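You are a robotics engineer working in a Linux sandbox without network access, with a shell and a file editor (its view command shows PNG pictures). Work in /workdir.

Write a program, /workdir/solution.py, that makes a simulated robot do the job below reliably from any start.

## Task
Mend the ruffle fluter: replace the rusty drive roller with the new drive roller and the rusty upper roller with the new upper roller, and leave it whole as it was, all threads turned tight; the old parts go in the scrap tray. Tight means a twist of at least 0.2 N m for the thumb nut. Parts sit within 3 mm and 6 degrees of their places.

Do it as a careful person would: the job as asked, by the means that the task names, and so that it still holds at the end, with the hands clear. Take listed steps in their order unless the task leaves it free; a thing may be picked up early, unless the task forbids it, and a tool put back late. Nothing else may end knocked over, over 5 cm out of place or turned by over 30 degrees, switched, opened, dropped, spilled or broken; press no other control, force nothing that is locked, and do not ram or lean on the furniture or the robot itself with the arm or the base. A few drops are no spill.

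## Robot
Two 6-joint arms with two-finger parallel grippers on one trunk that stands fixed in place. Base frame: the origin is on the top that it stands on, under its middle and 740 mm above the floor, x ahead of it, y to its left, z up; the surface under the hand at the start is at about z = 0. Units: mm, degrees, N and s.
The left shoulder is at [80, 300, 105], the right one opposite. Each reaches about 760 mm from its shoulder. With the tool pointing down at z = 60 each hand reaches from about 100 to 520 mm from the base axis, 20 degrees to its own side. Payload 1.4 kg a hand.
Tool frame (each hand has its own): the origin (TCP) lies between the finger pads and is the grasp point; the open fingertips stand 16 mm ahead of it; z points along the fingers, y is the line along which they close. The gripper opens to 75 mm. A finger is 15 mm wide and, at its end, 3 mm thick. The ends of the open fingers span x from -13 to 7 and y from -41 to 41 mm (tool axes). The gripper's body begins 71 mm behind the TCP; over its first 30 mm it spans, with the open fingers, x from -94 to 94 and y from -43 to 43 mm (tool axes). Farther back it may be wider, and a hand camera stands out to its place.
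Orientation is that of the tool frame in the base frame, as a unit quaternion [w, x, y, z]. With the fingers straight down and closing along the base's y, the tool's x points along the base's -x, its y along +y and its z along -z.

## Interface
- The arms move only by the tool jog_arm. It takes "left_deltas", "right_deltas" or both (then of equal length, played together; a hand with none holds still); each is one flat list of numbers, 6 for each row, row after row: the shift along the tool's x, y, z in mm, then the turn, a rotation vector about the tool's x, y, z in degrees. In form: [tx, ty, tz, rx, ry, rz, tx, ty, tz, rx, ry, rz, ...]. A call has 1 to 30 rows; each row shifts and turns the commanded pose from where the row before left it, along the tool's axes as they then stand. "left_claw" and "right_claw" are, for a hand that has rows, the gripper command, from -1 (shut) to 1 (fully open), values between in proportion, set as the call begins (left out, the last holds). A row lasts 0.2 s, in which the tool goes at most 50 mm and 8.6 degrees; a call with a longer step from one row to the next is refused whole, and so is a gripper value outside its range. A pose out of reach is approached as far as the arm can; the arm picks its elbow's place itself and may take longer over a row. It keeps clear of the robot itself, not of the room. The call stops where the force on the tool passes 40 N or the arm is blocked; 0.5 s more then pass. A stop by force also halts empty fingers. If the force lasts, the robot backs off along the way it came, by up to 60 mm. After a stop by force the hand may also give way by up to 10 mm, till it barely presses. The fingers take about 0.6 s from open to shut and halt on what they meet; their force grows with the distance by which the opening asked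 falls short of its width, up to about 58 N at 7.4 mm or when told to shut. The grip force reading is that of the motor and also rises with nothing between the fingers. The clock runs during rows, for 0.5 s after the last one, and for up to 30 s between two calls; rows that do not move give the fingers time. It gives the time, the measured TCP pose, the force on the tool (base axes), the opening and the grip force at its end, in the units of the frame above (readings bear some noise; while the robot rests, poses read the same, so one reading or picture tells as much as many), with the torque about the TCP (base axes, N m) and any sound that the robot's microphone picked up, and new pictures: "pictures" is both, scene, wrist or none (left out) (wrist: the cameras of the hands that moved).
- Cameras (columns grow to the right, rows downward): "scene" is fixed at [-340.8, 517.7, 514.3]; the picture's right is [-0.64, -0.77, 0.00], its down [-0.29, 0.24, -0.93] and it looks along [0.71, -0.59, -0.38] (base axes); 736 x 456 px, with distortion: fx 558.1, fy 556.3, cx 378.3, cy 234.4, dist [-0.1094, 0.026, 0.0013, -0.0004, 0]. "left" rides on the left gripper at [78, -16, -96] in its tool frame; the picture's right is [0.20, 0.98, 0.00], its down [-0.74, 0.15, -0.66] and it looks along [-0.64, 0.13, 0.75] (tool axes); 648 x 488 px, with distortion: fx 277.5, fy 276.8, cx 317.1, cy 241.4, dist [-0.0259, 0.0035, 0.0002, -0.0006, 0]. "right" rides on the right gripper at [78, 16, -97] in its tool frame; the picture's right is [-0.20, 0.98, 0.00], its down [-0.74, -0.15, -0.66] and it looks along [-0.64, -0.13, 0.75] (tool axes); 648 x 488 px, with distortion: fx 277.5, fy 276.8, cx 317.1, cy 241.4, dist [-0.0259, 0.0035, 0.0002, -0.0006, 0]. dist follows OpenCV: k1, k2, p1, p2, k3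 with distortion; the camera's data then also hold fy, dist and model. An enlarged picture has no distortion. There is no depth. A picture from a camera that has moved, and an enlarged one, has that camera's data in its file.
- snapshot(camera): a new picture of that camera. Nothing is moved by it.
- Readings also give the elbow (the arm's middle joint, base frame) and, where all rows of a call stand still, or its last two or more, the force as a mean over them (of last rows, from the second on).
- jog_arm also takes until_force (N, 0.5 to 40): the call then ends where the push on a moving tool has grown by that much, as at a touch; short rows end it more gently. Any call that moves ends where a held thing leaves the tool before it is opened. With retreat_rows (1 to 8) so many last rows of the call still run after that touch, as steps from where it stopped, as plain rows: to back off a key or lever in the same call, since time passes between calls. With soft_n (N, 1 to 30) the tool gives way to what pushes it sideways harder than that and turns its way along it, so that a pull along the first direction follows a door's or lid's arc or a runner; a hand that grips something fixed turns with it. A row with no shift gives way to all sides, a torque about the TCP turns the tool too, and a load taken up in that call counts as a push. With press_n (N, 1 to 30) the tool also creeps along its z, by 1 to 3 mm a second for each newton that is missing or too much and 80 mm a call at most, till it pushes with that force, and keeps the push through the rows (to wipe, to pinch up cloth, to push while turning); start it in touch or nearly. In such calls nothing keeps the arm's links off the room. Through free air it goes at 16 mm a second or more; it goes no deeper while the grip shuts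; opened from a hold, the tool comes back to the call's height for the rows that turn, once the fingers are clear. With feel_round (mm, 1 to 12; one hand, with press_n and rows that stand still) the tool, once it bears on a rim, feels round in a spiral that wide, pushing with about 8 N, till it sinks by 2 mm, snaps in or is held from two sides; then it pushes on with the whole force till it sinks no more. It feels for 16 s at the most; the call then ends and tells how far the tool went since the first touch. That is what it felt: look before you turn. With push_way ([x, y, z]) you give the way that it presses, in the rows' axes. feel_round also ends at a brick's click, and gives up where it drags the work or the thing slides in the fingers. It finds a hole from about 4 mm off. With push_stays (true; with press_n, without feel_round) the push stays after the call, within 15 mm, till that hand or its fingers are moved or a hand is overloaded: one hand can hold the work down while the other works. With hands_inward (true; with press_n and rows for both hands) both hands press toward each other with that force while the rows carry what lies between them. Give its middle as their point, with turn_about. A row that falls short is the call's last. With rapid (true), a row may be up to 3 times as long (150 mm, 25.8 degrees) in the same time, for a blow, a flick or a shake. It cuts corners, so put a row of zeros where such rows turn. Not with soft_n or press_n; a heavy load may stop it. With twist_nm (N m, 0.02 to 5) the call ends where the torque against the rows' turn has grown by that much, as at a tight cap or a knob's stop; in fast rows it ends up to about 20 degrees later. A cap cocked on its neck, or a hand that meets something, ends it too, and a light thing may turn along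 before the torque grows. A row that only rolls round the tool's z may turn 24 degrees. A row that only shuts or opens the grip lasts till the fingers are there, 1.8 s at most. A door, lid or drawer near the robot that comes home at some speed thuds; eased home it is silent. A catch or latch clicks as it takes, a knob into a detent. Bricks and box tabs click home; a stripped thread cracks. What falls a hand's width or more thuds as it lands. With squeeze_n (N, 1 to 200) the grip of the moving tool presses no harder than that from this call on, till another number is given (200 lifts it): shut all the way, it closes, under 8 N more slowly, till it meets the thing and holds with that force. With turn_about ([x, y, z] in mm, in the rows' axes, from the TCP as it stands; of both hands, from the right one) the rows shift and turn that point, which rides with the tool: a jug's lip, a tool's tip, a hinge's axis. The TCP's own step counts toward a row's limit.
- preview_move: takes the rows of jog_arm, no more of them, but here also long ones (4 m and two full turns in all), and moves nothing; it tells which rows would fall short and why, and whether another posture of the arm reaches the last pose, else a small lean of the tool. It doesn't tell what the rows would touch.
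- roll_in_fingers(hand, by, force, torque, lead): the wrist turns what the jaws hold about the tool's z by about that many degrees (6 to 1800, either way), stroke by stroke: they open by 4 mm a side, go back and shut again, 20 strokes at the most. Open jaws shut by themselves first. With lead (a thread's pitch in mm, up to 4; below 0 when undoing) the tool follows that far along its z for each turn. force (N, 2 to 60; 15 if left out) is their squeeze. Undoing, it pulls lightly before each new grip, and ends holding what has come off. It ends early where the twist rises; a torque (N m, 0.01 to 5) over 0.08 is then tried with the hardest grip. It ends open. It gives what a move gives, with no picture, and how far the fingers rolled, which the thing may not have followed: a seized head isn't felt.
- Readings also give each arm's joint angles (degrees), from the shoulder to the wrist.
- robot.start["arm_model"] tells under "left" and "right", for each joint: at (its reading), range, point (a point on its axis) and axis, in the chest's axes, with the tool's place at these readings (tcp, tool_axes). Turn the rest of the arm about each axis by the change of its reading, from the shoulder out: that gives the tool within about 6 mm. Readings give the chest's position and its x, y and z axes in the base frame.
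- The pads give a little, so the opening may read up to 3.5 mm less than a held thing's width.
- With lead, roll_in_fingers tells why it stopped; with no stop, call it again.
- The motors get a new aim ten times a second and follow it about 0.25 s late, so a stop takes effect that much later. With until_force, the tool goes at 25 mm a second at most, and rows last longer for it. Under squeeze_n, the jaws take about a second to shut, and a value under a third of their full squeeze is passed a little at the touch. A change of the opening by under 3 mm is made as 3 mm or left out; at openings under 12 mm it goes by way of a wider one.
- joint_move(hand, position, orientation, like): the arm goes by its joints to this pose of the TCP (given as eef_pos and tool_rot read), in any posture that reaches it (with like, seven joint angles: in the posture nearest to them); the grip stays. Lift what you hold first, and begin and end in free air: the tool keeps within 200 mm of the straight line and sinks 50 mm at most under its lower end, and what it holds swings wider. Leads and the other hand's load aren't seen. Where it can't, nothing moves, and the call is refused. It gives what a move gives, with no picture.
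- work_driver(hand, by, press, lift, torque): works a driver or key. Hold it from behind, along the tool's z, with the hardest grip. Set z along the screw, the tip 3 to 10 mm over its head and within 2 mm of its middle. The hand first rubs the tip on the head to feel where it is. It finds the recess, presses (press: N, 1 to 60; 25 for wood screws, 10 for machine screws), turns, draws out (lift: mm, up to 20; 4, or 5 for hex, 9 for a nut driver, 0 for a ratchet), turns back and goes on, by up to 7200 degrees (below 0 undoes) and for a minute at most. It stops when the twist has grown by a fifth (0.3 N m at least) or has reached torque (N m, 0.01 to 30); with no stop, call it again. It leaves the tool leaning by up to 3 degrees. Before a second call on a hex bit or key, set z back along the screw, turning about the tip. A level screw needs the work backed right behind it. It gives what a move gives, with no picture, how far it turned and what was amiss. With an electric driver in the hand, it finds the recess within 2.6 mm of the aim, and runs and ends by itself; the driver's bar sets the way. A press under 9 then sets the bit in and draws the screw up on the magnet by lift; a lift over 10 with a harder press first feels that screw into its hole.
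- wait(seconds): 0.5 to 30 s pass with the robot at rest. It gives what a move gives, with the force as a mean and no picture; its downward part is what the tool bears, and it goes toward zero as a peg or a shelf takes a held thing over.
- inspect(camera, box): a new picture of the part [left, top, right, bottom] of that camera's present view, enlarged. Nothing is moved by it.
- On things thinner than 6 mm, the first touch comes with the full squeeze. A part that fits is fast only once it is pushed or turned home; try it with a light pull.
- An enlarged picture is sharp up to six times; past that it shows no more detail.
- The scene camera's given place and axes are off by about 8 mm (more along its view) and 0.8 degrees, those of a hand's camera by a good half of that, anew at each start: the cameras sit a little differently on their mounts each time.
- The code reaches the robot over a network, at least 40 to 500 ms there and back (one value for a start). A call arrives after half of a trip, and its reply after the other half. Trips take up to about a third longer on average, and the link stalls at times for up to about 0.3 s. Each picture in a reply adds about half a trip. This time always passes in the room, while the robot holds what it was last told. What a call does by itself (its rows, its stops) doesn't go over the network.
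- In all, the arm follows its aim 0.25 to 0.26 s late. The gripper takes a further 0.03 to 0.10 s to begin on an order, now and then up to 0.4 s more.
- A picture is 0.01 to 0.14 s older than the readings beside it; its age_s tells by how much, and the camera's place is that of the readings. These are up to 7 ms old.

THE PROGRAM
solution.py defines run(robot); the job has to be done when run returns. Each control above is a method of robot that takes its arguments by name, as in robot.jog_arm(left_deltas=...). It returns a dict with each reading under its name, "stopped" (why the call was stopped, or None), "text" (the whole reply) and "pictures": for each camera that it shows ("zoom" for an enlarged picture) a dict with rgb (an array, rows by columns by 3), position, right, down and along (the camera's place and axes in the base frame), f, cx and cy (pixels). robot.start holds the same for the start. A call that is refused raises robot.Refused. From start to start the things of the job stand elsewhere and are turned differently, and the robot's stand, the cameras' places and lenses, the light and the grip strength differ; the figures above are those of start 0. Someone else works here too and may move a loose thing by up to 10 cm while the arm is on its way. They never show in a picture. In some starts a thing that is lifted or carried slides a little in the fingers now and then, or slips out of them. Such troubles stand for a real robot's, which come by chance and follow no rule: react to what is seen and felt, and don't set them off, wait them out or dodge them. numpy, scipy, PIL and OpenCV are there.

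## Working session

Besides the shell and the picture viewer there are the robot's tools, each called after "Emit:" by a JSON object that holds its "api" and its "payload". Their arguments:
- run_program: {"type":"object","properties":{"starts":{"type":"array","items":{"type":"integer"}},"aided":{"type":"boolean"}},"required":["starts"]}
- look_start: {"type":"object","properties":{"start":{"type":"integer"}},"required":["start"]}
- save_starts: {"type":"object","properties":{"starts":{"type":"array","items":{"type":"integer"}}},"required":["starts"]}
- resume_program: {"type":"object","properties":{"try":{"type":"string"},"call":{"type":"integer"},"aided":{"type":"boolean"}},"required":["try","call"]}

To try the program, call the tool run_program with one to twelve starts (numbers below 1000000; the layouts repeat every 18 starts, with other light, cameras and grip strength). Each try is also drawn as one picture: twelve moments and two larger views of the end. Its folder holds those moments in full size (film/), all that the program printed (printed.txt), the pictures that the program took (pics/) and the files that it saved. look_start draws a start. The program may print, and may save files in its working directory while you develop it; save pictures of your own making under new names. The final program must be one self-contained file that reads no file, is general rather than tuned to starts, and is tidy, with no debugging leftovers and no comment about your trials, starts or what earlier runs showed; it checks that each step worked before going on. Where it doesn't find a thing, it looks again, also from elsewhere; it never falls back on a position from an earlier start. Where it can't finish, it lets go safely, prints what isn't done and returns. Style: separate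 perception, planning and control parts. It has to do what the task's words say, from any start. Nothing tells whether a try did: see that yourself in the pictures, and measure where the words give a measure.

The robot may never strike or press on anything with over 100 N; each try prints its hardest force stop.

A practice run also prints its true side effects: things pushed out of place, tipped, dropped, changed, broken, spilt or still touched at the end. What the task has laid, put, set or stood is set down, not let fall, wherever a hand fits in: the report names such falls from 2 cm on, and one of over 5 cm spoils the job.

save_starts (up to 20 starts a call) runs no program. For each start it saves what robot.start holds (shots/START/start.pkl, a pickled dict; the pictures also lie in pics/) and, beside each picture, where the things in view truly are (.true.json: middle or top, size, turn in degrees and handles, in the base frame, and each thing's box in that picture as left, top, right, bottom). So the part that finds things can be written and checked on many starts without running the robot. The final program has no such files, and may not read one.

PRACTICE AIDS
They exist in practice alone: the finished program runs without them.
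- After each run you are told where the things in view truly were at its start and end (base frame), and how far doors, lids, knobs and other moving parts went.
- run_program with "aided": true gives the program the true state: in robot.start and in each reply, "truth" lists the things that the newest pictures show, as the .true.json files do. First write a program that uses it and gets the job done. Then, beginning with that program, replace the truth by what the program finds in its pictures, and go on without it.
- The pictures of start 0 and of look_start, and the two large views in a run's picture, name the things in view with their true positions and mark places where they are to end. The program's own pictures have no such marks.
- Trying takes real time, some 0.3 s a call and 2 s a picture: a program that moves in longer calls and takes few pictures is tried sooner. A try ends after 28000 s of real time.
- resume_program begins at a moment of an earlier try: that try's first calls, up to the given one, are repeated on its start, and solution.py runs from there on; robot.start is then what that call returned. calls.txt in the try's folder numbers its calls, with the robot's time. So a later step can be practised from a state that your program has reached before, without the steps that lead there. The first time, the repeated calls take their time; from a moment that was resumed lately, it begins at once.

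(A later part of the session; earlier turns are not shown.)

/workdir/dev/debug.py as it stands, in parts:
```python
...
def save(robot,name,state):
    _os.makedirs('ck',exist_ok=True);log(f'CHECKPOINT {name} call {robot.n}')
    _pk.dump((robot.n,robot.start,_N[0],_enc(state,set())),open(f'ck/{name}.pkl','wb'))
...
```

```bash
cd /workdir; cat > dev/lastfl.py <<'E'
# last hand-camera pictures of a run that show brass and red (the fluter's top)
import sys,glob,numpy as np
from PIL import Image,ImageDraw
runs=sys.argv[1:]
W=Image.new('RGB',(3*486,len(runs)*366))
for r,run in enumerate(runs):
    fs=sorted(glob.glob(f'runs/{run}/pics/*_right.png')+glob.glob(f'runs/{run}/pics/*_left.png'))
    got=[]
    for f in fs[::-1]:
        a=np.asarray(Image.open(f).convert('RGB')).astype(float)+8
        red=((a[...,0]/a[...,1]>2.6)&(a[...,0]>90)).sum()
        brass=((a[...,1]/a[...,2]>2.4)&(a[...,0]/a[...,1]<1.7)&(a[...,0]>60)&(a[...,0]<170)).sum()
        if red>2500 and brass>900: got.append(f)
        if len(got)==3: break
    for i,f in enumerate(got[::-1]):
        im=Image.open(f).convert('RGB').resize((486,366)); ImageDraw.Draw(im).text((4,4),run+' '+f.split('/')[-1],fill=(255,255,0))
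        W.paste(im,(i*486,r*366))
W.save('/tmp/lastfl.png')
E
python3 dev/lastfl.py 048_start137 048_start140
```

```text
(no output)
```

View /tmp/lastfl.png

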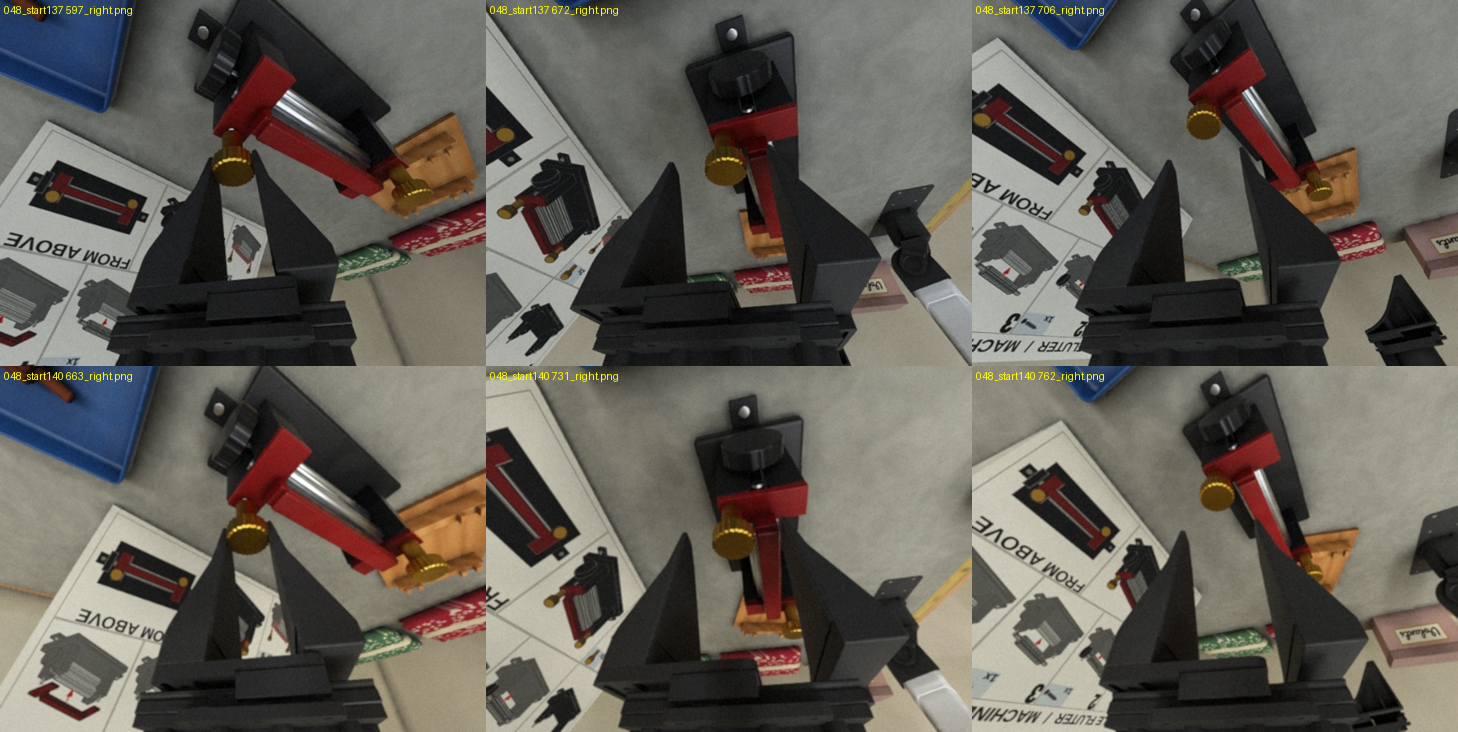

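```bash
cd /workdir; python3 - <<'E'
import glob,json
from PIL import Image,ImageDraw
run='048_start145'
fs=sorted(glob.glob(f'runs/{run}/pics/*_right.png')+glob.glob(f'runs/{run}/pics/*_left.png'))
print(len(fs)); print([f.split('/')[-1][:-4] for f in fs])
E
```

```text
68
['000_left', '000_right', '007_left', '010_left', '012_left', '016_right', '019_right', '021_right', '025_right', '032_left', '038_left', '044_left', '052_left', '064_left', '073_left', '076_left', '086_left', '108_left', '129_left', '154_left', '181_right', '184_right', '193_right', '213_right', '233_right', '268_right', '271_right', '289_right', '292_right', '314_right', '317_right', '349_left', '370_left', '382_left', '399_left', '417_right', '431_right', '434_right', '446_left', '460_left', '475_right', '484_left', '488_left', '493_left', '501_right', '506_left', '527_left', '554_right', '577_left', '602_left', '614_left', '621_left', '635_left', '656_left', '675_left', '696_left', '731_left', '747_right', '755_right', '768_right', '789_right', '809_right', '821_right', '846_right', '850_right', '858_right', '862_right', '871_left']
```

```bash
cd /workdir; cat > dev/sheet.py <<'E'
import sys,glob
from PIL import Image,ImageDraw
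run,lo,hi=sys.argv[1],int(sys.argv[2]),int(sys.argv[3])
kinds=sys.argv[4].split(',') if len(sys.argv)>4 else ['left','right']
fs=[f for f in sorted(glob.glob(f'runs/{run}/pics/*.png')) if lo<=int(f.split('/')[-1].split('_')[0])<=hi and f[:-4].split('_')[-1] in kinds][:16]
n=4 if len(fs)>9 else 3
w,h=(384,289) if n==4 else (486,366)
W=Image.new('RGB',(n*w,((len(fs)+n-1)//n)*h))
for i,f in enumerate(fs):
    im=Image.open(f).convert('RGB').resize((w,h)); ImageDraw.Draw(im).text((4,4),f.split('/')[-1],fill=(255,255,0))
    W.paste(im,((i%n)*w,(i//n)*h))
W.save('/tmp/sheet.png')
E
python3 dev/sheet.py 048_start145 415 680
```

```text
(no output)
```

View /tmp/sheet.png

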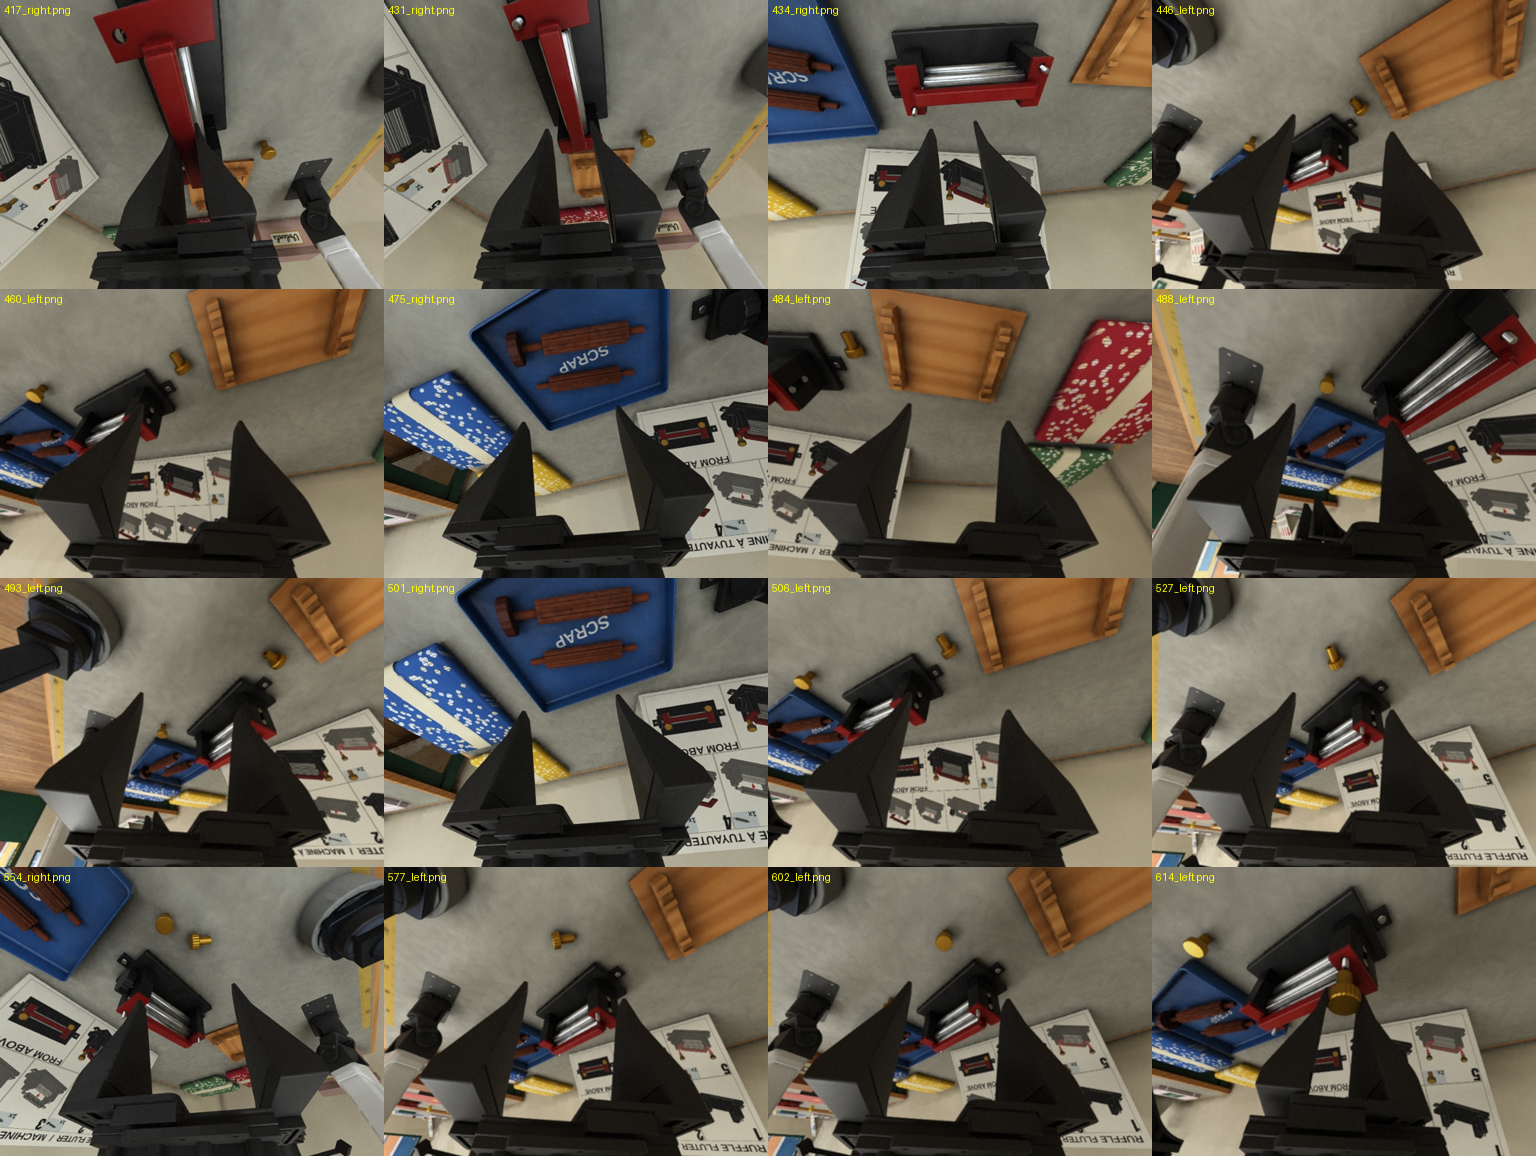

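```bash
cd /workdir; python3 dev/sheet.py 048_start145 434 512 zoom; ls runs/048_start145/pics/*.png | awk -F/ '{print $NF}' | awk -F_ '$1>=430 && $1<=530' | tr '\n' ' '; sed -n 405,440p runs/048_start145/calls.txt | tr '\n' ';'
```

```text
431_right.png 432_zoom.png 434_right.png 435_zoom.png 439_zoom.png 446_left.png 447_zoom.png 448_zoom.png 449_zoom.png 450_zoom.png 453_zoom.png 460_left.png 461_zoom.png 462_zoom.png 463_zoom.png 464_zoom.png 468_zoom.png 475_right.png 476_zoom.png 477_zoom.png 478_zoom.png 479_zoom.png 480_zoom.png 484_left.png 485_zoom.png 488_left.png 489_zoom.png 493_left.png 494_zoom.png 495_zoom.png 496_zoom.png 497_zoom.png 501_right.png 502_zoom.png 506_left.png 507_zoom.png 511_zoom.png 513_zoom.png 518_zoom.png 524_zoom.png 527_left.png 528_zoom.png 529_zoom.png 530_zoom.png 405 672.8 s inspect;406 673.5 s inspect;407 674.1 s inspect;408 683.1 s jog_arm;409 689.4 s jog_arm;410 689.5 s inspect;411 690.9 s jog_arm;412 691.7 s jog_arm;413 693.2 s jog_arm;414 694.2 s jog_arm;415 699.9 s jog_arm;416 700.0 s snapshot;417 701.3 s inspect;418 702.1 s inspect;419 702.7 s inspect;420 703.0 s inspect;421 734.0 s jog_arm;422 737.5 s jog_arm;423 737.7 s inspect;424 739.0 s jog_arm;425 739.9 s jog_arm;426 741.3 s jog_arm;427 745.2 s jog_arm;428 746.8 s jog_arm;429 748.4 s jog_arm;430 748.5 s snapshot;431 748.9 s inspect;432 749.3 s inspect;433 749.8 s inspect;434 751.8 s inspect;435 755.7 s inspect;436 760.8 s jog_arm;437 761.8 s jog_arm;438 764.5 s jog_arm;439 764.6 s snapshot;440 765.5 s inspect;
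```

View /tmp/sheet.png

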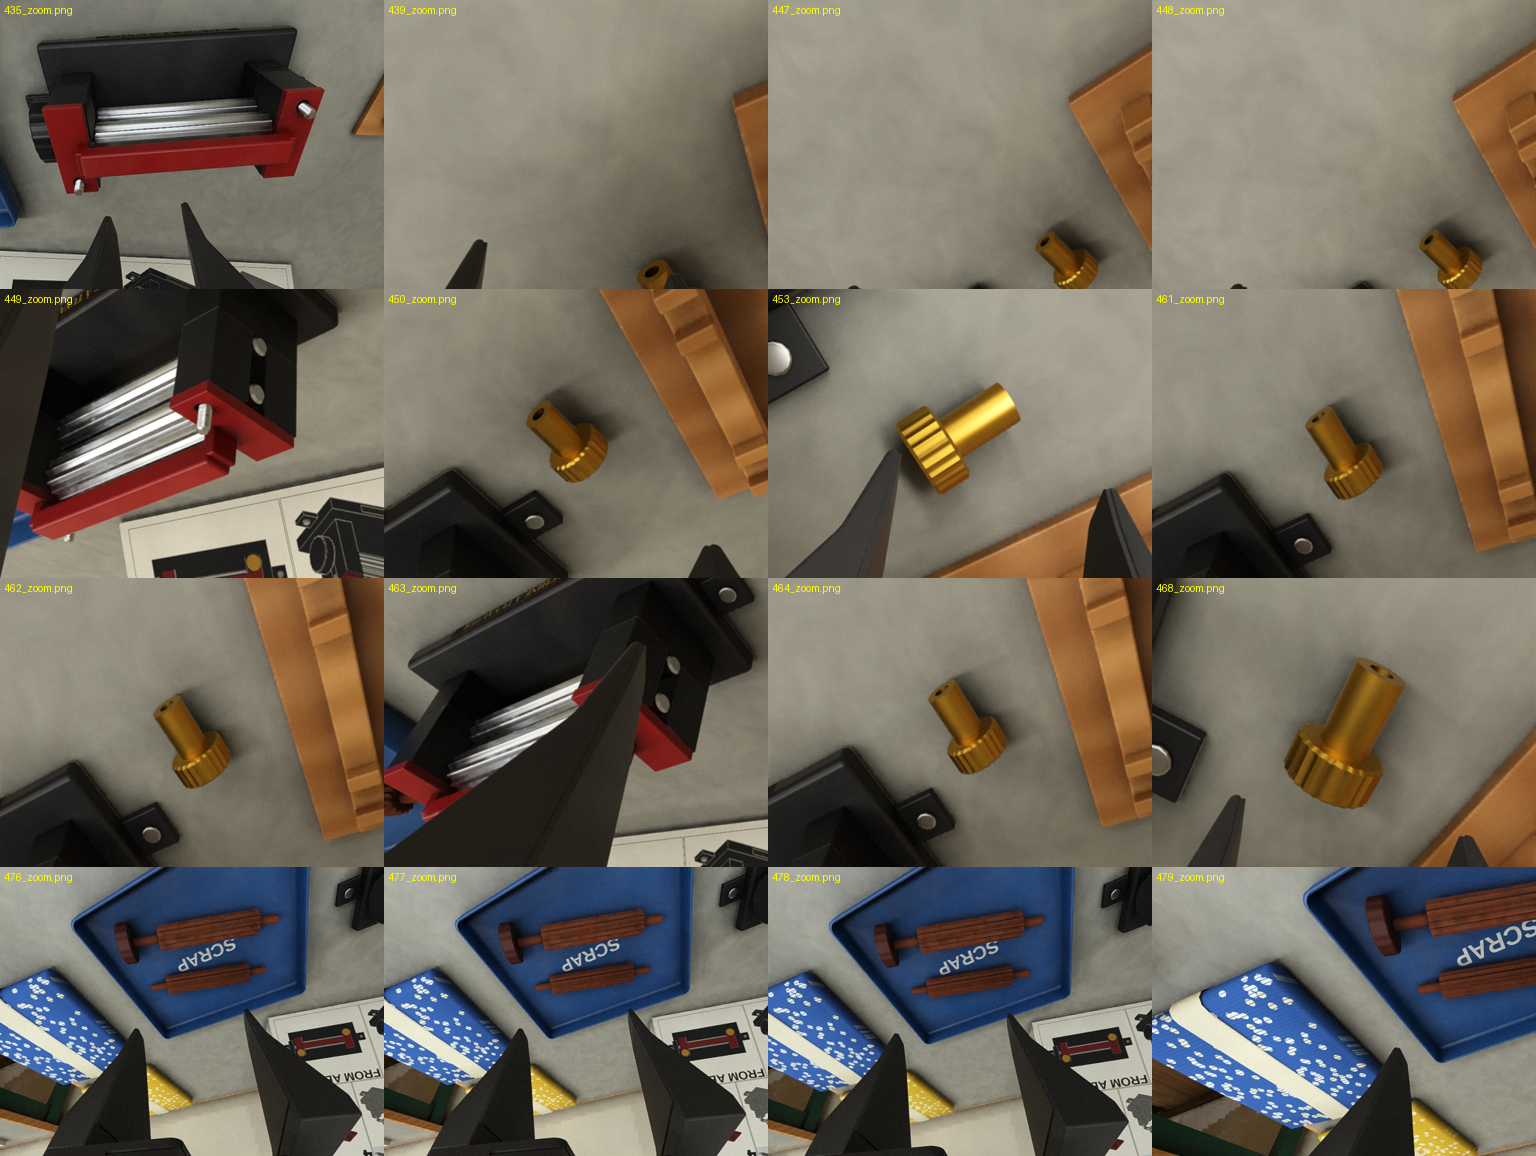

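```bash
cd /workdir; for s in 142 144 147; do ls runs/048_start$s/pics/*.png | awk -F/ '{print $NF}' | awk -F_ '$1>=360 && $1<=520' | sed 's/.png//; s/_zoom/z/; s/_right/R/; s/_left/L/' | tr '\n' ' '; echo; echo; done
```

```text
367L 368z 371z 373z 377z 379L 380z 391L 392z 396z 402R 403z 407z 409z 414z 416R 417z 427R 428z 430R 431z 436z 438z 444z 446L 447z 453L 454z 467L 468z 487L 488z 508L 509z 

360z 363z 370z 375z 377z 381z 383L 384z 396L 397z 401z 403z 407z 409L 410z 425L 426z 430z 436R 437z 438z 439z 440z 444R 445z 446z 447z 448z 451z 453z 457z 459R 460z 471R 472z 475R 476z 480z 482z 486z 488L 489z 495L 496z 509L 510z 

363z 365z 371z 373L 374z 396L 397z 401z 403z 407z 409L 410z 428L 429z 434z 440R 441z 442z 443z 444z 448R 449z 450z 451z 452z 457z 459z 467z 469L 470z 479L 480z 482L 483z 486z 488z 493z 495L 496z 502L 503z 518L 519z 
```

```bash
cd /workdir; python3 - <<'E'
import glob
from PIL import Image,ImageDraw
rows=[('142',None),('144',['430_zoom','436_right','444_right','451_zoom']),('147',['434_zoom','440_right','448_right','457_zoom'])]
rows[0]=('142',['396_zoom','402_right','403_zoom','407_zoom'])
W=Image.new('RGB',(4*384,3*289))
for r,(s,fs) in enumerate(rows):
    for i,f in enumerate(fs):
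        im=Image.open(f'runs/048_start{s}/pics/{f}.png').convert('RGB').resize((384,289)); ImageDraw.Draw(im).text((4,4),s+' '+f,fill=(255,255,0))
        W.paste(im,(i*384,r*289))
W.save('/tmp/sheet.png')
E
```

```text
(no output)
```

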